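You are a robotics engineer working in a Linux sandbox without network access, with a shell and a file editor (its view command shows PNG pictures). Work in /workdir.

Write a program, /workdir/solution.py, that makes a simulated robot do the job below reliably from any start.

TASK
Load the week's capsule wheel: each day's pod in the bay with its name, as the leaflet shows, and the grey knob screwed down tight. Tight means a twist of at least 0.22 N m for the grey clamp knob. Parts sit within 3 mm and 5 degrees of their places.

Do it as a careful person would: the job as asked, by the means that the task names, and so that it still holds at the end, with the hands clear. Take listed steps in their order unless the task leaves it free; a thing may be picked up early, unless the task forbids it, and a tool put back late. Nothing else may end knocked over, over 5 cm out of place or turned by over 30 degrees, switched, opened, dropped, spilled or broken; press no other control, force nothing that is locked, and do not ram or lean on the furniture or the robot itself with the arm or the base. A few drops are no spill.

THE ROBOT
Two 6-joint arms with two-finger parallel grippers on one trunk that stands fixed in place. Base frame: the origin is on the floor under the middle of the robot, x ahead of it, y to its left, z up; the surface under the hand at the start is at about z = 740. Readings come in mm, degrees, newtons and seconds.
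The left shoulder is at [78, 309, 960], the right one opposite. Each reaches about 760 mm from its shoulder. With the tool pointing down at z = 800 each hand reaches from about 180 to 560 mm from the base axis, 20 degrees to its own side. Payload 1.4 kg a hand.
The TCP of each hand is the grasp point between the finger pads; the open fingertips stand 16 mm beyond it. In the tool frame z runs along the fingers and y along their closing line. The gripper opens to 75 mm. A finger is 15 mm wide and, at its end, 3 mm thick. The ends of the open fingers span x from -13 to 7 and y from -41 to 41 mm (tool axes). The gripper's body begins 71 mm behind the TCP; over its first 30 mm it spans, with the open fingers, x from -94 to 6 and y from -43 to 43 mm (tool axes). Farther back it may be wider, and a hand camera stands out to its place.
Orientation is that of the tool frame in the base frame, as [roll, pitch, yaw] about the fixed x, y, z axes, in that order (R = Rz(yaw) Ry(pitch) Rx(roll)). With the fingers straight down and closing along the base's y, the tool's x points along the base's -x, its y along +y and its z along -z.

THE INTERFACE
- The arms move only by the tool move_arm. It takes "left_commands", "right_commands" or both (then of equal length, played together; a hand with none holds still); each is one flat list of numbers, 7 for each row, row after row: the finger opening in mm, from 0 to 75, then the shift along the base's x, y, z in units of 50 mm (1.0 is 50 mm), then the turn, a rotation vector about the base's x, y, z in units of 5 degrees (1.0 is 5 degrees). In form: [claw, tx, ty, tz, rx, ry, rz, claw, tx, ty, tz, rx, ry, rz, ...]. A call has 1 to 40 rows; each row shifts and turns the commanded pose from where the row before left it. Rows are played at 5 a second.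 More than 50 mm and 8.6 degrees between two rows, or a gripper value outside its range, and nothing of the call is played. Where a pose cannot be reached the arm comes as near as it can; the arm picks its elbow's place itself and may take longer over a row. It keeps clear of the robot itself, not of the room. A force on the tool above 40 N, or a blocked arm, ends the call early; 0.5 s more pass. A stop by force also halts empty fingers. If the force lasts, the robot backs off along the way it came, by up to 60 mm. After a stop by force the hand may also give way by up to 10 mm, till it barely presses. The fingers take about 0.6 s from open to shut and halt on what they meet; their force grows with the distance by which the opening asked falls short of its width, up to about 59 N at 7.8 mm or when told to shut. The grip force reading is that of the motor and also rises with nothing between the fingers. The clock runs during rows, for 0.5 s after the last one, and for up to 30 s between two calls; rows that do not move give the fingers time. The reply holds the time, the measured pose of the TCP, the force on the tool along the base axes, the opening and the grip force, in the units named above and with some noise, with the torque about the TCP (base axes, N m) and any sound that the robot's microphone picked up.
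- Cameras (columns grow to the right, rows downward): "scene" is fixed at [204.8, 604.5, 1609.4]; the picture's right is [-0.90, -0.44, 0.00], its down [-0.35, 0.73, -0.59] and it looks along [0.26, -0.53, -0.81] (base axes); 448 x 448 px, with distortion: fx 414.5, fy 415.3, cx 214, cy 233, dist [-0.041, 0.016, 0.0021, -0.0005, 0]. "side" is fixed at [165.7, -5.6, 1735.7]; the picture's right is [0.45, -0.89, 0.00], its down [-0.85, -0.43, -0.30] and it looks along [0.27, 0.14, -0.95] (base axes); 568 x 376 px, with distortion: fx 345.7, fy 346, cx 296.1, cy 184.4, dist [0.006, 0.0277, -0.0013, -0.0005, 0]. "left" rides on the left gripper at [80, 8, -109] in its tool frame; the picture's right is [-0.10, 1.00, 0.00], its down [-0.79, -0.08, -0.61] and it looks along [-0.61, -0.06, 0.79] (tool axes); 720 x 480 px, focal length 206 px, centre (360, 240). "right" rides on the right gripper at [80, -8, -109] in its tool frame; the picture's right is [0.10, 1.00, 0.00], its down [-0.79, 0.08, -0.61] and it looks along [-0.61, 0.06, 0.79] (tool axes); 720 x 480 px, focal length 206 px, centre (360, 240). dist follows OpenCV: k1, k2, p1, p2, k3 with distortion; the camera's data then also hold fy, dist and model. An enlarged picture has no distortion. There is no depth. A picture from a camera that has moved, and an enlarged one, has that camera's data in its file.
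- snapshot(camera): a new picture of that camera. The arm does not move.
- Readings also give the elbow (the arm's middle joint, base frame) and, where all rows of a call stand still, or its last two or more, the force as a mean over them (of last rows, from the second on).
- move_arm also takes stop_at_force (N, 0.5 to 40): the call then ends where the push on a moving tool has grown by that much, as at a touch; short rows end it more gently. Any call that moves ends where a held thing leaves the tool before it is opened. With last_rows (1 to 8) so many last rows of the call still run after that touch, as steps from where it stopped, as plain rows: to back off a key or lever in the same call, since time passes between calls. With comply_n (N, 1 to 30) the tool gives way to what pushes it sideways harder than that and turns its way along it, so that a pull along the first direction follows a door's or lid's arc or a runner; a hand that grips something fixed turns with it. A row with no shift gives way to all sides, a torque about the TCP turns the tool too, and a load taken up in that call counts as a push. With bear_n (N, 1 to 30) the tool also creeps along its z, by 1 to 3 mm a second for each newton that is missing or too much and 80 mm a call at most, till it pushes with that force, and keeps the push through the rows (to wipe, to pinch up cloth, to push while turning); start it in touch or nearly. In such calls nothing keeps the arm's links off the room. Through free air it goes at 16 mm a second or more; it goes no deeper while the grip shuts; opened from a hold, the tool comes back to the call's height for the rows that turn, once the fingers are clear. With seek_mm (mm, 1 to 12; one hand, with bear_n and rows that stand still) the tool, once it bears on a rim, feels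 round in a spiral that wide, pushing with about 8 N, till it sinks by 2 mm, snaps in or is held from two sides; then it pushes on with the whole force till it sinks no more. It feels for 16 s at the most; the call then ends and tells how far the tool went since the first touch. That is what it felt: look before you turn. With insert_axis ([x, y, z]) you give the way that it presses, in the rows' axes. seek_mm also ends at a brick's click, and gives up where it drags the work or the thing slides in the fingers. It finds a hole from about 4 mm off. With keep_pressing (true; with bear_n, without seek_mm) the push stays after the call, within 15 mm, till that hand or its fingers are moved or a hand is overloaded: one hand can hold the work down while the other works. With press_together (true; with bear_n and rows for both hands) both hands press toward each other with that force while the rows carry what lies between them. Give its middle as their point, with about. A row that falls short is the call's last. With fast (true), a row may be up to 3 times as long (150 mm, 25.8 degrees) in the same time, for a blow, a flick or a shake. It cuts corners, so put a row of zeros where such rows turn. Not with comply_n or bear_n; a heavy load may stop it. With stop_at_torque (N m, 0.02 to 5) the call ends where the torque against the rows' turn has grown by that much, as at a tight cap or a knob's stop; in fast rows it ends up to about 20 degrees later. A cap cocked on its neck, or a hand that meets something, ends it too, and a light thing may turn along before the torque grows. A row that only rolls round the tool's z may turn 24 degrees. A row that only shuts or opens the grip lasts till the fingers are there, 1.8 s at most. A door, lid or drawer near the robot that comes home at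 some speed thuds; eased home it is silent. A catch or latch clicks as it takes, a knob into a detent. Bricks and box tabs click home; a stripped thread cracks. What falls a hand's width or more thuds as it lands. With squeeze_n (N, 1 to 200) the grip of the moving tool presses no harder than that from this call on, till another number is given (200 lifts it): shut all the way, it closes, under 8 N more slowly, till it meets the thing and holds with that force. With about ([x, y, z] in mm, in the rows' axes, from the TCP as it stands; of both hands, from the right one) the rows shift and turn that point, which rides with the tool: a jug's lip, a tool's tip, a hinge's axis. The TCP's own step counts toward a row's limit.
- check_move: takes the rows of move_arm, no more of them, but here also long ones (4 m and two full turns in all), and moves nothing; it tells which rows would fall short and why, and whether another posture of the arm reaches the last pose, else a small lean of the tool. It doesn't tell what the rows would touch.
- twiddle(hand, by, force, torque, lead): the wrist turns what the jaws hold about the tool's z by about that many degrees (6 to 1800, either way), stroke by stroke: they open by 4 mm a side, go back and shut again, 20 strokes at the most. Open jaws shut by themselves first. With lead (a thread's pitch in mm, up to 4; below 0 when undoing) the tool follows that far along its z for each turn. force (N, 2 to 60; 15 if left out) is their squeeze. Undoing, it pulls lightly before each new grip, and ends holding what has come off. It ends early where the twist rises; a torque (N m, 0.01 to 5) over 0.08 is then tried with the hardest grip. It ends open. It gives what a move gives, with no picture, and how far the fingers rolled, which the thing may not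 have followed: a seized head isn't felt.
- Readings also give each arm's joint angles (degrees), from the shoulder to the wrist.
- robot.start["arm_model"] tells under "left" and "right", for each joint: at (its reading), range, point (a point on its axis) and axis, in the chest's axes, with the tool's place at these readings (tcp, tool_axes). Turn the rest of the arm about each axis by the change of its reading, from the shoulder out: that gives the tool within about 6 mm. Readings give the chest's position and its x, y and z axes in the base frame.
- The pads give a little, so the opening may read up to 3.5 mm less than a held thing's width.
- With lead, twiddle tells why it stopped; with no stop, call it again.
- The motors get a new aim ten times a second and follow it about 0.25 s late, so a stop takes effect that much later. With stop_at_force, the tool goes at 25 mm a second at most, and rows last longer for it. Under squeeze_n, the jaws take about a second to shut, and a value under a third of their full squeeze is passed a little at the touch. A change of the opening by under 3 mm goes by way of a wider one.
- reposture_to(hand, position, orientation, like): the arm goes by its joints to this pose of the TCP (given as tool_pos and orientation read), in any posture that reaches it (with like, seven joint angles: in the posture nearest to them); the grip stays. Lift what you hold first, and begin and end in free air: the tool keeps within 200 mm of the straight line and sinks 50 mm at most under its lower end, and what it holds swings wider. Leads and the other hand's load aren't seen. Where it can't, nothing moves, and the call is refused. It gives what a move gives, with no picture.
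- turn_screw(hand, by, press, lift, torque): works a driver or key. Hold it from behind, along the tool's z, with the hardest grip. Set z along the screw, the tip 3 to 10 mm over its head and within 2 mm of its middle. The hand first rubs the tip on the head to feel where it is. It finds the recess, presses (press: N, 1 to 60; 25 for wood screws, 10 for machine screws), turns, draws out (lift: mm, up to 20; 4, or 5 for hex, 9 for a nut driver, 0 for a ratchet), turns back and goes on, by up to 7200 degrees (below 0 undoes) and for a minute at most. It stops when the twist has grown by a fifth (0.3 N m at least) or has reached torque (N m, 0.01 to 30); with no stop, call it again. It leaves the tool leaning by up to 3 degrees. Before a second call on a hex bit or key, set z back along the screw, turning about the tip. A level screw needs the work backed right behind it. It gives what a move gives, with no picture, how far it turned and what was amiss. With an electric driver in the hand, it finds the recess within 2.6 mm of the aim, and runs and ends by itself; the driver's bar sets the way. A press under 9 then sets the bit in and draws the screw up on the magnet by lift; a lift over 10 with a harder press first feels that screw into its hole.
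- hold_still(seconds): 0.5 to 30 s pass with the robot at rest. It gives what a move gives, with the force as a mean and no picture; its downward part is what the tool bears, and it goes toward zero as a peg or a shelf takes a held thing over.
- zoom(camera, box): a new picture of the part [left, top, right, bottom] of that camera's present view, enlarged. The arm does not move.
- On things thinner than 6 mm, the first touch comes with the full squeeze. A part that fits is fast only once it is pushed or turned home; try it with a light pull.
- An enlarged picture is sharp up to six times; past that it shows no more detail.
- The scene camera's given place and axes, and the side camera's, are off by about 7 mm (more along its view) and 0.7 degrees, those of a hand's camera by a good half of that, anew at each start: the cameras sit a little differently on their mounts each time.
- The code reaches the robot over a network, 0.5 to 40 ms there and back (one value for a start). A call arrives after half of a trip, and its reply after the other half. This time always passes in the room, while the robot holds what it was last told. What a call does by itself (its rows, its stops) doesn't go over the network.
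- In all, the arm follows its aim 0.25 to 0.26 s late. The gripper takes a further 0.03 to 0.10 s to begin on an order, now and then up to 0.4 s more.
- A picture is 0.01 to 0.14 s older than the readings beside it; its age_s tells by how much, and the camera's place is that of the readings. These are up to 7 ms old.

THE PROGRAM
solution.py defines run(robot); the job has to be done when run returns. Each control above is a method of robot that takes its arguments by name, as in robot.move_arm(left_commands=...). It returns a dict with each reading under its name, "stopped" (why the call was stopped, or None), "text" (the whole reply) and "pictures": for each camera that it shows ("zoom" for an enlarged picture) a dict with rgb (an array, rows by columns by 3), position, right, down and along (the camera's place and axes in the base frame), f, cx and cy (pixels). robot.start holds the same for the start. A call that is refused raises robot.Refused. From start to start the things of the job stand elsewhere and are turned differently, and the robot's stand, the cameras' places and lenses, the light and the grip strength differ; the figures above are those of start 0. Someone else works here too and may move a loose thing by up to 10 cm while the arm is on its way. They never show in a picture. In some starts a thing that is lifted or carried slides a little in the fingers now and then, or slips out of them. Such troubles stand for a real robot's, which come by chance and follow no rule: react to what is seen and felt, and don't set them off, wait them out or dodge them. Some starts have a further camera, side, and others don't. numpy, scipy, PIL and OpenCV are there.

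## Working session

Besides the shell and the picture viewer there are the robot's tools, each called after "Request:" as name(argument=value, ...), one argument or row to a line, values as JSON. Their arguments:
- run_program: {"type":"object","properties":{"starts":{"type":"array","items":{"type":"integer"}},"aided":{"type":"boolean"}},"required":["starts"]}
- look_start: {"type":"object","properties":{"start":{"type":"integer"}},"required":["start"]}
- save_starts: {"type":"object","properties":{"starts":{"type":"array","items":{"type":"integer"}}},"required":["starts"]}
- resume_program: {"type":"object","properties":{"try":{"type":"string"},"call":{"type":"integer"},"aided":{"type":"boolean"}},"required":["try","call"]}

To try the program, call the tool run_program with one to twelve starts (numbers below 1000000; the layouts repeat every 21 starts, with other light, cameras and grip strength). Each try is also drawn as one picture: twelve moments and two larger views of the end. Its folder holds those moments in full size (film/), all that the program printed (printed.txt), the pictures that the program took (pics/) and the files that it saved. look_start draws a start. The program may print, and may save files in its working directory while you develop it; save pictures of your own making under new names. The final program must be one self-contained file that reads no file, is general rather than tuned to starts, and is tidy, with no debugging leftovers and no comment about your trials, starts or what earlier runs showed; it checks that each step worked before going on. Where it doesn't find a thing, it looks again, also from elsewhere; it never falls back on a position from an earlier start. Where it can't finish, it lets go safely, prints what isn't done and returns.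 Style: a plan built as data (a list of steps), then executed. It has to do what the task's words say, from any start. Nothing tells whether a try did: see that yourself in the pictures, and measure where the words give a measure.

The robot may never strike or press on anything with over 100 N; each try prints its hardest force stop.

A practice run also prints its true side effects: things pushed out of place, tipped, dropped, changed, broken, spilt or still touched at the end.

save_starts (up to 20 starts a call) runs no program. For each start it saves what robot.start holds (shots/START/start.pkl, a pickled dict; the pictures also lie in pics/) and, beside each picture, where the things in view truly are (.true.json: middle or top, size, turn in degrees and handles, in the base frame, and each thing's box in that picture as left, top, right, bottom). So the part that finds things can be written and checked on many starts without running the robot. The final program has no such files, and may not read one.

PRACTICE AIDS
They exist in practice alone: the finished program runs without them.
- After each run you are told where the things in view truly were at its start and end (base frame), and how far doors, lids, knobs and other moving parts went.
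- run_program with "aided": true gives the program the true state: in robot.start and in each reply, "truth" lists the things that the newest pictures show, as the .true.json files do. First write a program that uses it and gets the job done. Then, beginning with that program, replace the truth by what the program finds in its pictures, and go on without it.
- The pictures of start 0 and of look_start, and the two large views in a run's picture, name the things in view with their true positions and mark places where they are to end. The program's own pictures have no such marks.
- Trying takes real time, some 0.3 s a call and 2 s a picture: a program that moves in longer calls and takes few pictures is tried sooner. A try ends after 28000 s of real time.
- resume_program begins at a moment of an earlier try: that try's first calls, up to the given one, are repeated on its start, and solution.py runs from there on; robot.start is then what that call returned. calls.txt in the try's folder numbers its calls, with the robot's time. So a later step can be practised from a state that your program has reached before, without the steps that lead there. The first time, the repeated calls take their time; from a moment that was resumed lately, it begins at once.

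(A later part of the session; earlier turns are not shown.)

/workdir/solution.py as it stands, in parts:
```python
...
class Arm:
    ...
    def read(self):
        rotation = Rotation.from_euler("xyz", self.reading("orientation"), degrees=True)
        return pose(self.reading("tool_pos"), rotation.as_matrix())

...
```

```bash
cd /workdir; md5sum solution.py final_040.py; wc -l solution.py; ls runs | tail -15; ls runs/040_start3013 runs/040_start3013/pics | tail -40; grep -n "open(\|imwrite\|pickle\|truth" solution.py
```

```text
9a85d21e6ac1922cb2f4a204fd2eb80c  solution.py
9a85d21e6ac1922cb2f4a204fd2eb80c  final_040.py
1819 solution.py
037_start3012
038_start3002
039_start3002
040_start3013
040_start3014
040_start3015
040_start3016
040_start3017
040_start3018
040_start3019
040_start3020
040_start3021
040_start3022
040_start3023
040_start3024
530_zoom.json
530_zoom.png
538_zoom.json
538_zoom.png
539_zoom.json
539_zoom.png
546_zoom.json
546_zoom.png
547_zoom.json
547_zoom.png
555_zoom.json
555_zoom.png
556_zoom.json
556_zoom.png
563_zoom.json
563_zoom.png
564_zoom.json
564_zoom.png
572_zoom.json
572_zoom.png
573_zoom.json
573_zoom.png
582_zoom.json
582_zoom.png
583_zoom.json
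583_zoom.png
622_zoom.json
622_zoom.png
623_zoom.json
623_zoom.png
662_zoom.json
662_zoom.png
663_zoom.json
663_zoom.png
688_zoom.json
688_zoom.png
690_zoom.json
690_zoom.png
692_zoom.json
692_zoom.png
```

```bash
cd /workdir; cat solution.py | head -420
```

```text
"""Loads the week's capsule wheel: each day's pod into its bay, then the clamp knob, screwed tight.

All is found with the hands' cameras, by fitting the edges of the things' shapes to enlarged
pictures. The wheel is the frame of reference, and every look at it also calibrates the arm.
The list of steps is in make_plan, at the end.
"""

import collections
import contextlib
import functools
import itertools

import cv2
import numpy as np
from scipy.ndimage import gaussian_filter1d
from scipy.spatial import ConvexHull
from scipy.spatial.transform import Rotation


# ---------------------------------------------------------------- poses (4 x 4, mm, degrees)

def turn(axis, degrees):
    """Rotation matrices about a coordinate axis (0, 1 or 2), for one angle or an array."""
    angle = np.radians(np.asarray(degrees, float))
    i, j = (axis + 1) % 3, (axis + 2) % 3
    out = np.zeros(angle.shape + (3, 3))
    out[..., axis, axis] = 1
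    out[..., i, i] = out[..., j, j] = np.cos(angle)
    out[..., j, i] = np.sin(angle)
    out[..., i, j] = -np.sin(angle)
    return out


def pose(position=(0, 0, 0), rotation=np.eye(3)):
    position = np.asarray(position, float)
    out = np.zeros(np.broadcast_shapes(position.shape[:-1], rotation.shape[:-2]) + (4, 4))
    out[..., :3, :3], out[..., :3, 3], out[..., 3, 3] = rotation, position, 1
    return out


def inv(T):
    back = np.swapaxes(T[..., :3, :3], -1, -2)
    return pose(-(back @ T[..., :3, 3:])[..., 0], back)


def apply(T, points):
    return np.asarray(points, float) @ np.swapaxes(T[..., :3, :3], -1, -2) + (
        T[:3, 3] if T.ndim == 2 else T[..., None, :3, 3])


def shifted(T, shift):
    out = np.array(T)
    out[..., :3, 3] += shift
    return out


def spin(vector):
    return Rotation.from_rotvec(vector, degrees=True).as_matrix()


def gap(a, b):
    """The shift and the rotation vector that take pose a to pose b, as six numbers."""
    twist = Rotation.from_matrix(b[:3, :3] @ a[:3, :3].T).as_rotvec(degrees=True)
    return np.r_[b[:3, 3] - a[:3, 3], twist]


def nudged(T, step):
    """Pose T after the six-number step (see gap)."""
    return pose(T[:3, 3] + step[:3], spin(step[3:]) @ T[:3, :3])


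def motion(step):
    return nudged(np.eye(4), step)


def norm(vector):
    return np.linalg.norm(vector, axis=-1)


def unit(vector):
    return vector / np.maximum(norm(vector), 1e-9)[..., None]


def tilt_of(T):
    return np.degrees(np.arccos(np.clip(T[..., 2, 2], -1, 1)))


def heading_of(T):
    return np.degrees(np.arctan2(T[..., 1, 0], T[..., 0, 0]))


# ---------------------------------------------------------------- the arm's kinematics

class Linkage:
    """Joints: heading, shoulder, elbow, wrist pitch, wrist swing and roll."""

    def __init__(self, model, chest):
        point, at = np.array(model["point"]), np.array(model["at"])
        axis, tool_axes = np.array(model["axis"]), np.array(model["tool_axes"])
        self.base = np.r_[point[0, :2], point[1, 2]] + chest
        self.offset = norm(point[1, :2] - point[0, :2])
        self.upper, self.fore = norm(point[3] - point[1]), norm(point[4] - point[3])
        bend = np.arccos((point[3] - point[1]) @ (point[4] - point[3]) / self.upper / self.fore)
        self.crank = at[3] - np.degrees(bend)
        wrist = point[5] + axis[5] * ((point[6] - point[5]) @ axis[5])
        self.neck = norm(wrist - point[4])
        self.tool = tool_axes @ (np.array(model["tcp"]) - wrist)
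        limits = np.array(model["range"])[[0, 1, 3, 4, 5, 6]]
        limits[0] = -110, 110
        limits[4] -= limits[4].mean()
        self.limits = limits

    def frames(self, q):
        """The shoulder, elbow, wrist pitch and wrist centre points, and the tool's pose."""
        q = np.asarray(q, float)
        heading = turn(2, q[..., 0])
        pitch = q[..., 1] + q[..., 2] + q[..., 3]
        points = [self.base + self.offset * heading[..., 0]]
        for length, angle in ((self.upper, q[..., 1]), (self.fore, q[..., 1] + q[..., 2] - self.crank),
                              (self.neck, pitch)):
            points.append(points[-1] + length * (heading @ turn(1, angle))[..., 2])
        rotation = heading @ turn(1, pitch) @ turn(0, q[..., 4]) @ turn(2, q[..., 5])
        return points, pose(points[-1] + rotation @ self.tool, rotation)

    def forward(self, q):
        return self.frames(q)[1]

    def levers(self, q, point):
        """The lever about each joint, in units of 100 mm, of a weight at this point of the hand."""
        heights = apply(self.forward(q + np.r_[np.zeros((1, 6)), np.eye(6)]), [point])[:, 0, 2]
        return np.degrees(heights[0] - heights[1:]) / 100

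    def inverse(self, T, zero=0.0, least_bend=0.0):
        """Joint angles for tool poses, and the room that is left: in degrees to the joints' limits,
        or in mm to a nearly straight arm."""
        wrist = T[..., :3, 3] - T[..., :3, :3] @ self.tool - self.base
        heading = np.degrees(np.arctan2(wrist[..., 1], wrist[..., 0]))
        M = turn(2, -heading) @ T[..., :3, :3]
        pitch = np.arctan2(M[..., 0, 2], M[..., 2, 2]) % (2 * np.pi)
        swing = -np.arcsin(np.clip(M[..., 1, 2], -1, 1))
        roll = np.arctan2(M[..., 1, 0], M[..., 1, 1])
        out = norm(wrist[..., :2]) - self.offset - self.neck * np.sin(pitch)
        up = wrist[..., 2] - self.neck * np.cos(pitch)
        span = np.hypot(out, up)
        cosine = (span ** 2 - self.upper ** 2 - self.fore ** 2) / (2 * self.upper * self.fore)
        bend = np.arccos(np.clip(cosine, -1, np.cos(np.radians(least_bend))))
        shoulder = np.arctan2(out, up) - np.arctan2(self.fore * np.sin(bend),
                                                    self.upper + self.fore * np.cos(bend))
        elbow = bend + np.radians(self.crank)
        q = np.degrees(np.stack([np.radians(heading), shoulder, elbow, pitch - shoulder - elbow,
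                                 swing, roll], -1)) - zero
        room = np.minimum(q - self.limits[:, 0], self.limits[:, 1] - q).min(-1)
        return q, np.minimum(room, self.upper + self.fore - span - 2)


# ---------------------------------------------------------------- convex solids

class Solid:
    """A convex body, given by its corners and the planes of its faces."""

    def __init__(self, corners, planes=None):
        self.corners = np.asarray(corners, float)
        if planes is None:
            planes = np.unique(ConvexHull(self.corners).equations.round(5), axis=0)
        self.planes = planes

    def moved(self, T):
        return Solid(apply(T, self.corners), self.planes @ inv(T))

    def distance(self, points):
        """How far points lie outside the body (a lower bound); below zero inside it."""
        return (points @ self.planes[:, :3].T + self.planes[:, 3]).max(-1)

    def hides(self, eye, points, margin=0.0):
        """Whether the body, grown by the margin, lies between the eye and each point."""
        height = self.planes[:, :3] @ eye + self.planes[:, 3] - margin
        rate = (points - eye) @ self.planes[:, :3].T
        crossing = -height / np.where(np.abs(rate) < 1e-9, 1e-9, rate)
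        enter = np.where(rate < 0, crossing, 0).max(-1)
        return enter < np.minimum(np.where(rate >= 0, crossing, 1).min(-1), 1)


def ring(radius, z, count, phase=0.0):
    angle = np.radians(phase + 360 * np.arange(count) / count)
    return np.c_[radius * np.cos(angle), radius * np.sin(angle), np.full(count, float(z))]


def cylinder(radius, low, high, count=16):
    return Solid(np.r_[ring(radius, low, count), ring(radius, high, count)])


def box(low, high):
    return Solid(list(itertools.product(*zip(low, high))))


def along(start, end, spacing, inset=0.0):
    """Evenly spaced points on a segment, kept the inset away from its ends."""
    length = norm(end - start)
    steps = np.linspace(inset, length - inset, max(2, int((length - 2 * inset) / spacing) + 1))
    return start + steps[:, None] * (end - start) / length


# ---------------------------------------------------------------- pictures and edge fitting

class View:
    """One picture as a pinhole view; its camera's stated pose is only roughly right."""

    def __init__(self, picture):
        rgb, self.focal = np.asarray(picture["rgb"], np.uint8), float(picture["f"])
        self.centre = np.array([picture["cx"], picture["cy"]]) - 0.5
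        if picture.get("dist") is not None:
            lens = np.array([[self.focal, 0, self.centre[0]], [0, self.focal, self.centre[1]], [0, 0, 1]])
            rgb = cv2.undistort(rgb, lens, np.asarray(picture["dist"], float))
        self.rgb = rgb.astype(np.float32)
        self.size = np.array(rgb.shape[1::-1])
        axes = np.column_stack([picture["right"], picture["down"], picture["along"]])
        self.stated = pose(picture["position"], Rotation.from_matrix(axes).as_matrix())

    def pixels(self, points):
        return points[..., :2] / np.maximum(points[..., 2:], 1e-3) * self.focal + self.centre

    def rays(self, pixels):
        flat = (np.asarray(pixels, float) - self.centre) / self.focal
        return unit(np.concatenate([flat, np.ones_like(flat[..., :1])], -1))

    def shows(self, points, border=3):
        pixels = self.pixels(points)
        return (points[..., 2] > 5) & ((pixels > border) & (pixels < self.size - 1 - border)).all(-1)

    def colours(self, pixels):
        spots = pixels.astype(np.float32).reshape(len(pixels), -1, 2)
        found = cv2.remap(self.rgb, spots, None, cv2.INTER_LINEAR, borderMode=cv2.BORDER_REPLICATE)
        return found.reshape(pixels.shape[:-1] + (3,))


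def in_sight(view, points, blockers):
    """Which points the view shows past the blockers (solids with margins), all in the camera's frame."""
    keep = view.shows(points)
    for solid, margin in blockers:
        keep &= ~solid.hides(np.zeros(3), points, margin)
    return keep


class Edges:
    """Sample points on a thing's edges, each with its direction, the side that faces away
    from the face it bounds, and the kind of contrast to expect there."""

    def __init__(self, points, tangents, outwards, kinds):
        self.points = points
        self.tangents = np.broadcast_to(tangents, points.shape)
        self.outwards = np.broadcast_to(outwards, points.shape)
        self.kinds = np.broadcast_to(kinds, len(points))

    def __getitem__(self, keep):
        return Edges(self.points[keep], self.tangents[keep], self.outwards[keep], self.kinds[keep])

    @staticmethod
    def join(parts):
        return Edges(*(np.concatenate([getattr(part, name) for part in parts])
                       for name in ("points", "tangents", "outwards", "kinds")))

    def seen(self, view, T, blockers):
        return self[in_sight(view, apply(T, self.points), blockers)]

    def project(self, view, T):
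        """Pixels, outward normals in the picture, and pixels per mm."""
        points = apply(T, self.points)
        pixels = view.pixels(points)
        tangents = unit(view.pixels(apply(T, self.points + 0.2 * self.tangents)) - pixels)
        normals = tangents[:, ::-1] * [1, -1]
        outwards = view.pixels(apply(T, self.points + 0.2 * self.outwards)) - pixels
        normals *= np.where((normals * outwards).sum(-1) < 0, -1, 1)[:, None]
        return pixels, normals, view.focal / points[:, 2]


DARKER, LIGHTER, CREASE, OUTLINE = range(4)


def edge_strength(view, edges, T, reach, blur):
    """Each sample's evidence of an edge, at steps of pixels along its normal."""
    pixels, normals, scale = edges.project(view, T)
    scale = np.median(scale)
    blur = max(1.0, blur * scale)
    pitch = max(0.5, blur / 2)
    count = int(np.ceil(max(reach * scale, 2.5) / pitch))
    steps = pitch * np.arange(-count - 5, count + 6)
    sideways = np.linspace(-1, 1, 5) * max(1.5, 0.8 * scale)
    spots = (pixels[:, None, None] + steps[:, None, None] * normals[:, None, None]
             + sideways[:, None] * (normals[:, ::-1] * [1, -1])[:, None, None])
    colours = view.colours(spots).mean(2)
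    light = colours.mean(-1)
    slope = gaussian_filter1d(light, blur / pitch, axis=1, order=1) / (
        gaussian_filter1d(light, blur / pitch, axis=1) + 25)
    chroma = colours / (light[..., None] + 15)
    vivid = norm(gaussian_filter1d(chroma, blur / pitch, axis=1, order=1))
    strength = np.choose(edges.kinds[:, None], [-slope, slope, np.abs(slope), vivid + 0.3 * np.abs(slope)])
    return pixels, normals, steps[4:-4], strength[:, 4:-4] * 2.5 * blur / pitch


def match_edges(view, edges, T, reach, blur):
    """Where the picture shows each sample's edge, with a weight from 0 to 1."""
    pixels, normals, steps, strength = edge_strength(view, edges, T, reach, blur)
    inner = strength[:, 1:-1]
    peaks = np.where((inner >= strength[:, :-2]) & (inner > strength[:, 2:]), inner, 0)
    weights = peaks / (peaks + 0.1) * (peaks > 0.025)
    best = (np.sqrt(np.maximum(peaks, 0)) * np.exp(-0.7 * (steps[1:-1] / steps[-1]) ** 2)).argmax(1)
    rows = np.arange(len(best))
    before, at, after = (strength[rows, best + i] for i in range(3))
    between = np.clip(0.5 * (before - after) / np.minimum(before - 2 * at + after, -1e-9), -1, 1)
    offsets = steps[best + 1] + between * (steps[1] - steps[0])
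    return pixels + offsets[:, None] * normals, normals, weights[rows, best]


class Fit:
    """A thing's fitted pose in the camera's frame, the share of its edges that agree with it,
    and the covariance of the pose's error (a step in the thing's own axes)."""

    def __init__(self, T, share=0.0, count=0, covariance=None):
        self.pose, self.share, self.count, self.covariance = T, share, count, covariance
        self.merit = share * count ** 0.25


def known_within(spread, axes=np.eye(3)):
    """The information in a pose that is right to within the spread, along and about these axes."""
    both = np.kron(np.eye(2), axes)
    return both @ np.diag(1 / np.square(spread)) @ both.T


def fit_edges(view, guess, edges_of, blockers, prior, reaches):
    """Refine a pose until the thing's edges lie on the picture's. The prior (in the thing's own
    axes) tells how good the guess is; each reach is how far one round searches."""
    T = guess
    for reach in reaches:
        edges = edges_of(inv(T)[:3, 3]).seen(view, T, blockers)
        edges = edges[(edges.kinds != CREASE) | (reach <= 2)]  # a crease is easily mistaken for a seam near it
        if len(edges.points) < 12:
            return Fit(guess)
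        found, normals, weights = match_edges(view, edges, T, reach, reach / 8)
        for tolerance in (reach, reach / 2, reach / 3, reach / 4):
            points = apply(T, edges.points)
            scale = view.focal / points[:, 2]
            misses = ((found - view.pixels(points)) * normals).sum(-1)
            pull = np.c_[normals, -(normals * points[:, :2]).sum(-1) / points[:, 2]] * scale[:, None]
            pull = pull @ T[:3, :3]
            jacobian = np.c_[pull, np.radians(np.cross(edges.points, pull))]
            trust = weights / (1 + (misses / np.maximum(tolerance * scale, 0.8)) ** 2) ** 2
            noise = np.maximum(1.5, 0.3 * reach * scale)
            information = jacobian.T @ (jacobian * (trust / noise ** 2)[:, None]) + prior
            drift = gap(np.eye(4), inv(guess) @ T)
            step = np.linalg.solve(information, jacobian.T @ (trust * misses / noise ** 2) - prior @ drift)
            T = T @ motion(step)
    agree = (weights > 0) & (np.abs(misses) < np.maximum(0.5 * scale, 1.2))
    return Fit(T, agree.mean(), agree.sum(), np.linalg.inv(information))


def best_shift(view, T, edges, shifts, blur):
    """The pose, among T moved by the shifts (own axes), whose edges best meet the picture's."""
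    _, normals, scale = edges.project(view, T)
    sigma = max(1.0, blur * np.median(scale))
    slopes = np.gradient(np.log(cv2.GaussianBlur(view.rgb, (0, 0), sigma) + 25), axis=(1, 0))
    pixels = view.pixels(apply(T, edges.points + shifts[:, None])).astype(np.float32)
    slope = 2.5 * sigma * sum(cv2.remap(slopes[i], pixels, None, cv2.INTER_LINEAR) * normals[:, i:i + 1] for i in (0, 1))
    light = slope.mean(-1)
    strength = np.choose(edges.kinds, [-light, light, np.abs(light), np.abs(slope).max(-1)])
    return T @ pose(shifts[(strength / (np.abs(strength) + 0.15)).sum(1).argmax()])


def grid(reach, spacing):
    steps = np.arange(-reach, reach + 1e-6, spacing)
    return np.array([(x, y, 0) for x in steps for y in steps])


# ---------------------------------------------------------------- the gripper (tool frame)

PAD = np.array([-3.0, 0.0, 8.0])  # the middle of the part of a finger that grips
CENTRE_OF_WEIGHT = (-40, 0, -110)
WIDE, NARROW = 75.0, 10.0  # openings; narrow fingers hide less of the table
FINGER_SECTIONS = ((16, -7, 2.5), (-13, -31, 7.5), (-62, -73, 28))  # z, back edge's x, thickness
FINGER_FRONT = 6.5
HOUSING = box((-94, -62, -105), (8, 62, -62))


def finger_solids(opening):
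    return [Solid([(x, side * (opening / 2 + y), z) for z, back, thickness in sections
                   for x in (back, FINGER_FRONT) for y in (0, thickness)])
            for side in (1, -1) for sections in (FINGER_SECTIONS[:2], FINGER_SECTIONS[1:])]


def gripper_cloud(opening, camera):
    """Points on the fingers, the housing, the wrist and the camera, for clearance checks."""
    levels, backs, thicknesses = np.array(FINGER_SECTIONS[::-1]).T
    points = []
    for z in (16, 9, 2, -6, -14, -24, -36, -49, -62):
        back, thickness = np.interp(z, levels, backs), np.interp(z, levels, thicknesses)
        points += [(x, side * (opening / 2 + y), z) for x in np.linspace(back, FINGER_FRONT, 4)
                   for side in (1, -1) for y in (0, thickness)]
    points += itertools.product((-94, -60, -26, 8), (-62, -20, 20, 62), (-64, -100))
    wrist = [ring(36, z, 8) + (-44, 0, 0) for z in (-130, -170)]
    lens = apply(camera, list(itertools.product((-12, 0, 12), (-12, 0, 12), (-23, -11, 1))))
    stalk = along(np.array([0, 0, -120.0]), lens.mean(0), 12)
    return np.vstack([points, *wrist, lens, stalk])


def finger_edges(opening):
    """The fingers' outline as the hand's camera sees it."""
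    outline = (((6.3, 2.3, 15), (6.3, 7.5, -14), 1, 1.3), ((6.3, 7.5, -14), (6.3, 23.4, -51), 1, 2),
               ((6.3, 0, 15), (-6.7, 0, 15), -1, 1.5), ((-6.7, 0, 15), (-39.9, 1.3, -25), -1, 2))
    parts = []
    for side in (1, -1):
        place = lambda point: (np.array(point) + (0, opening / 2, 0)) * (1, side, 1)
        for start, end, facing, spacing in outline:
            start, end = place(start), place(end)
            parts.append(Edges(along(start, end, spacing, 3), unit(end - start), (0, side * facing, 0), LIGHTER))
        parts.append(Edges(along(place((5.9, 0, 15)), place((5.9, 2.3, 15)), 0.4, 0.5),
                           (0, 1, 0), (0, 0, 1), LIGHTER))
    return Edges.join(parts)


# ---------------------------------------------------------------- the wheel and its board
# The wheel's frame is the world frame: its origin is on the board under the stud, and
```

```bash
cd /workdir; cat > /tmp/mont.py <<'E'
import glob, cv2, numpy as np
tiles=[]
for s in range(3013,3025):
    fs=sorted(glob.glob(f'runs/040_start{s}/pics/*_zoom.png'), key=lambda p:int(p.split('/')[-1].split('_')[0]))
    im=cv2.imread(fs[-1]); h,w=im.shape[:2]
    k=480/max(h,w); im=cv2.resize(im,(int(w*k),int(h*k)),interpolation=cv2.INTER_AREA)
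    t=np.zeros((400,480,3),np.uint8); im=im[:400]; t[:im.shape[0],:im.shape[1]]=im
    cv2.putText(t,str(s),(5,22),0,0.8,(0,255,255),2); tiles.append(t)
cv2.imwrite('/workdir/m040.png',np.vstack([np.hstack(tiles[i:i+4]) for i in (0,4,8)]))
E
python /tmp/mont.py; for s in $(seq 3013 3024); do echo "== $s"; cat runs/040_start$s/printed.txt | tail -25; done; ls runs/040_start3024
```

```text
== 3013
Setback in 'put the Wednesday pod in its bay': the Wednesday pod is not where it was
The wheel is loaded and the knob is tight.
== 3014
The wheel is loaded and the knob is tight.
== 3015
Setback in 'put the Wednesday pod in its bay': the Wednesday pod is not where it was
Setback in 'set the knob on the stud': the clamp knob has slipped
Setback in 'set the knob on the stud': the clamp knob is not where it was
Setback in 'set the knob on the stud': the clamp knob is not where it was
The wheel is loaded and the knob is tight.
== 3016
The wheel is loaded and the knob is tight.
== 3017
The wheel is loaded and the knob is tight.
== 3018
Setback in 'put the Wednesday pod in its bay': the Wednesday pod is not where it was
Setback in 'set the knob on the stud': stopped in row 5 (left hand): the held thing left the tool; the commanded pose is now the measured one
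The wheel is loaded and the knob is tight.
== 3019
Setback in 'put the Friday pod in its bay': the Friday pod is not where it was
The wheel is loaded and the knob is tight.
== 3020
The wheel is loaded and the knob is tight.
== 3021
The wheel is loaded and the knob is tight.
== 3022
The wheel is loaded and the knob is tight.
== 3023
Setback in 'put the Tuesday pod in its bay': stopped in row 14 (left hand): the held thing left the tool; the commanded pose is now the measured one
Setback in 'set the knob on the stud': stopped in row 12 (left hand): the held thing left the tool; the commanded pose is now the measured one
The wheel is loaded and the knob is tight.
== 3024
Setback in 'put the Thursday pod in its bay': the wheel is not where it was
The wheel is loaded and the knob is tight.
calls.txt
film
film.png
pics
printed.txt
solution.py
```

View /workdir/m040.png

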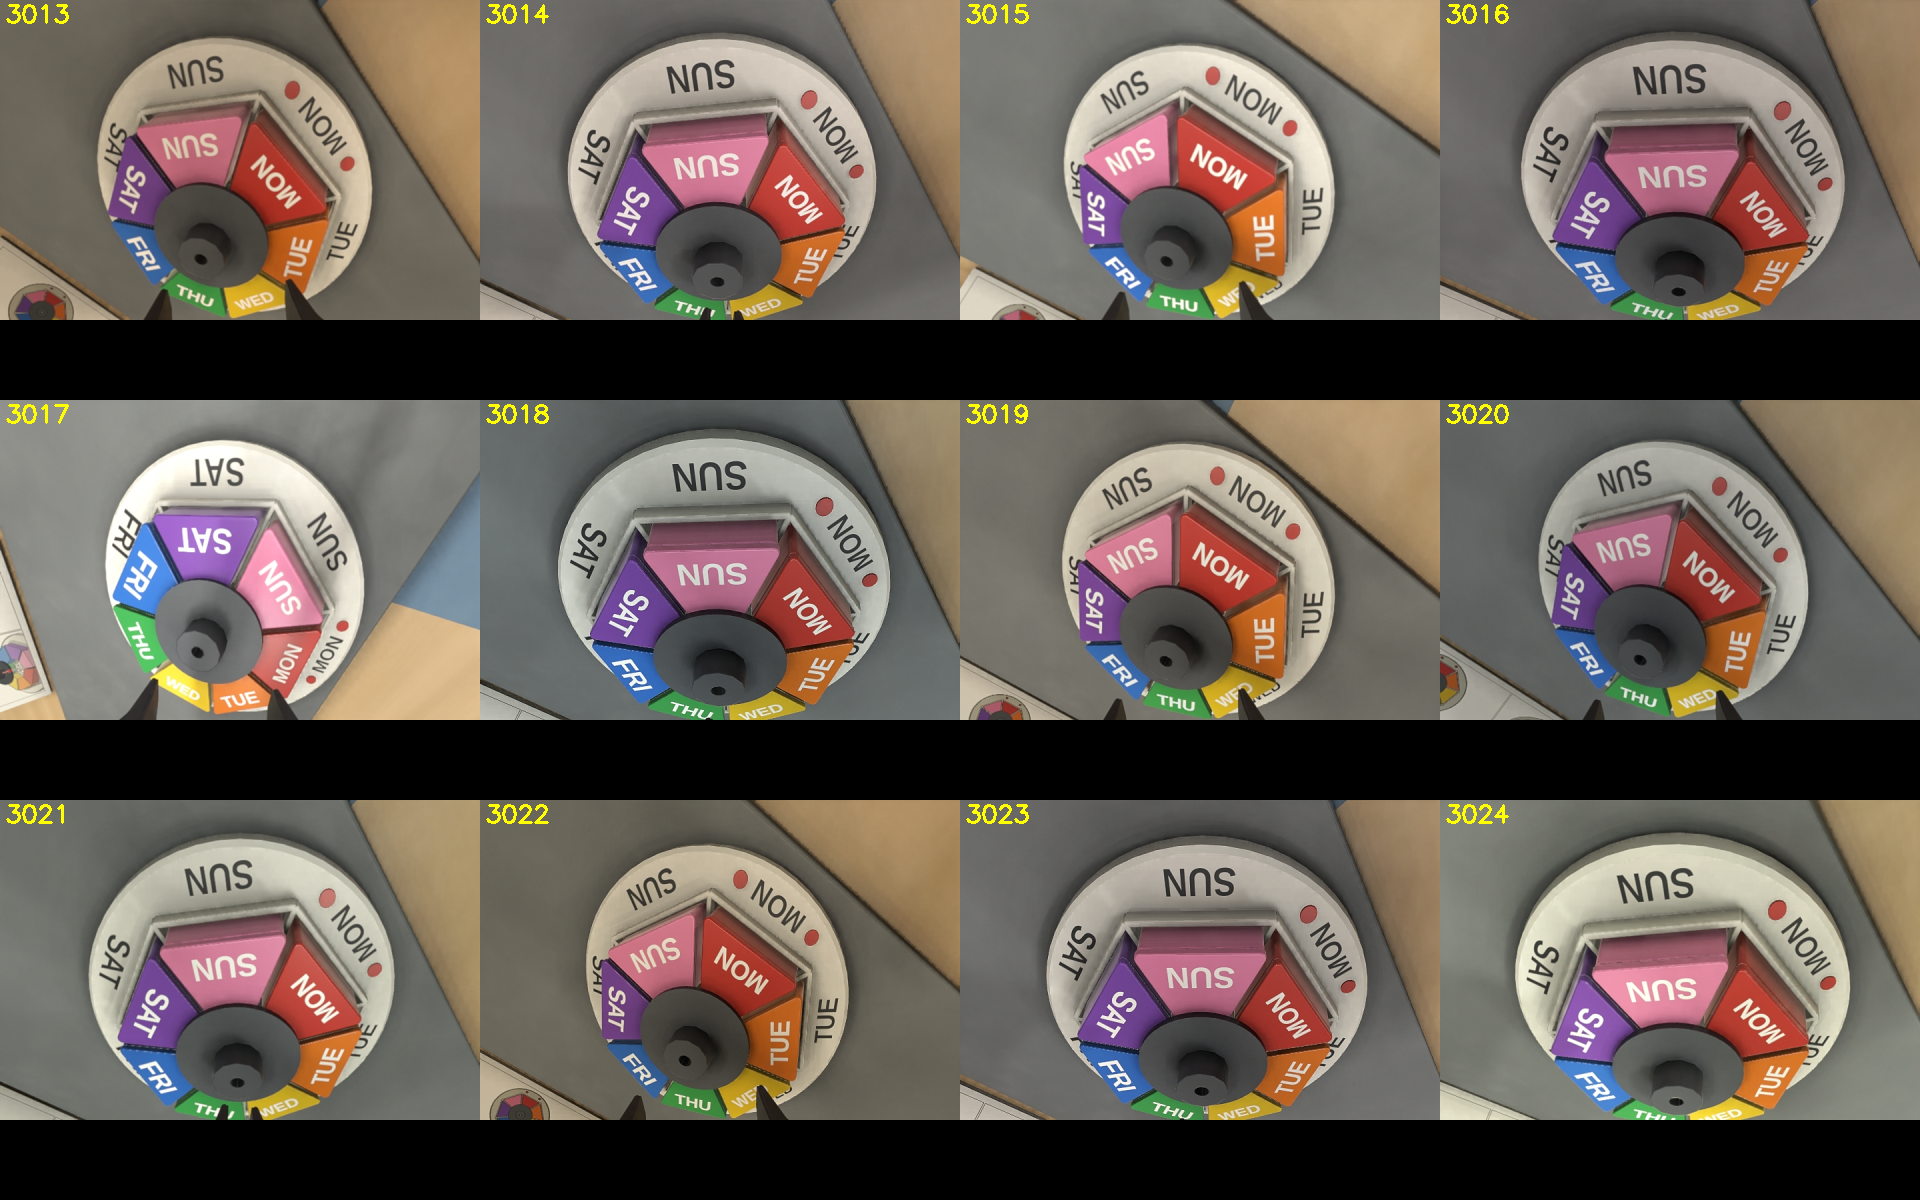

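```bash
cd /workdir; md5sum solution.py runs/040_start30{13,24}/solution.py; python -c "import ast;ast.parse(open('solution.py').read());print('ok')"; tail -90 solution.py
```

```text
9a85d21e6ac1922cb2f4a204fd2eb80c  solution.py
9a85d21e6ac1922cb2f4a204fd2eb80c  runs/040_start3013/solution.py
9a85d21e6ac1922cb2f4a204fd2eb80c  runs/040_start3024/solution.py
ok
            arm.stop_check(arm.set_claw(0))
            if abs(arm.width - 2 * Knob.HUB) > 4:
                raise Setback("the fingers did not close on the knob")
            taken = inv(at_start(height)) @ arm.pose
            arm.stop_check(self.stroke(arm, taken, start, start, height, PRESS))
            if careful or height < POD_TOP + 0.8:
                careful, twist = False, self.careful_stroke(arm, taken, start, end, height)
            else:
                careful = bool(self.stroke(arm, taken, start, end, height, PRESS, stop_at_torque=0.3))
            arm.relax()
            arm.set_claw(SWING_OPENING)
            if twist >= FIRM_TWIST:
                if height > POD_TOP + 2:
                    raise Setback("the knob binds before it is down on the pods")
                self.twist = twist
                arm.glide(shifted(arm.pose, HOVER * UP), 10)
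                return
            start, end = self.swing_range(arm, grip)
            if start - end < 40:
                raise Setback("the wheel has crept out of easy reach")
            reached = end + heading_of(arm.pose @ inv(pose(rotation=turn(2, end)) @ grip))
            arm.stop_check(self.stroke(arm, grip, reached, start, height + 1))
        raise Setback("the knob does not come tight")

    def knob_height(self, arm):
        """See that the knob is on the stud, and how high."""
        knob, stance = self.scene.knob, arm.stance
        arm.doubt_wheel()
        self.need_wheel(arm)
        slid = stance @ inv(arm.stance)
        self.scene.board = inv(slid) @ self.scene.board
        for other in self.arms:
            if other is not arm:
                other.rebase(slid)
        knob.placed = False
        self.relocate(arm, knob)
        if not knob.is_home(knob.pose, arm.camera):
            raise Setback("the knob is not on the stud")
        knob.settle(knob.pose)
        return knob.pose[2, 3]

    def careful_stroke(self, arm, grip, start, end, height):
        """Turn in short steps while pressing the wheel onto the board; returns the twist reached."""
        headings, twists = np.arange(start, end - 1, -5), [0.0]
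        for here, there in zip(headings, headings[1:]):
            arm.stop_check(self.stroke(arm, grip, here, there, height, PRESS))
            twists.append(arm.reading("moment")[2])
            if min(twists[-2:]) > 1.25 * FIRM_TWIST or min(twists[-4:]) > FIRM_TWIST:
                return min(twists[-2:])
        return 0.0

    def clear(self):
        for arm in sorted(self.arms, key=lambda arm: norm(arm.pose[:2, 3])):
            self.withdraw(arm, self.PARKING)


# ---------------------------------------------------------------- the plan

Step = collections.namedtuple("Step", "name action done")
ATTEMPTS = 7  # for each step


def make_plan(job):
    scene = job.scene
    return [
        Step("find the wheel", job.calibrate, lambda: len(job.calibrated) == len(job.arms)),
        *(Step(f"put the {pod.name} in its bay", functools.partial(job.seat, pod), lambda pod=pod: pod.placed)
          for pod in scene.pods),
        Step("check the pods", functools.partial(job.inspect, "open"), lambda: "open" in job.inspected),
        Step("set the knob on the stud", job.mount, lambda: scene.knob.placed),
        Step("screw the knob down tight", job.tighten, lambda: job.twist >= FIRM_TWIST),
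        Step("check the clamped pods", functools.partial(job.inspect, "clamped"), lambda: "clamped" in job.inspected),
    ]


def run(robot):
    """Always works on the first step that is not done, so that one which came undone is done again."""
    job = Job(robot)
    plan, attempts = make_plan(job), collections.Counter()
    while (step := next((step for step in plan if not step.done()), None)) and attempts[step.name] < ATTEMPTS:
        attempts[step.name] += 1
        try:
            step.action()
        except (Setback, robot.Refused) as trouble:
            print(f"Setback in '{step.name}': {trouble}")
            job.recover()
    with contextlib.suppress(Setback):
        job.clear()
    undone = [step.name for step in plan if not step.done()]
    print("Not done: " + "; ".join(undone) if undone else "The wheel is loaded and the knob is tight.")
```

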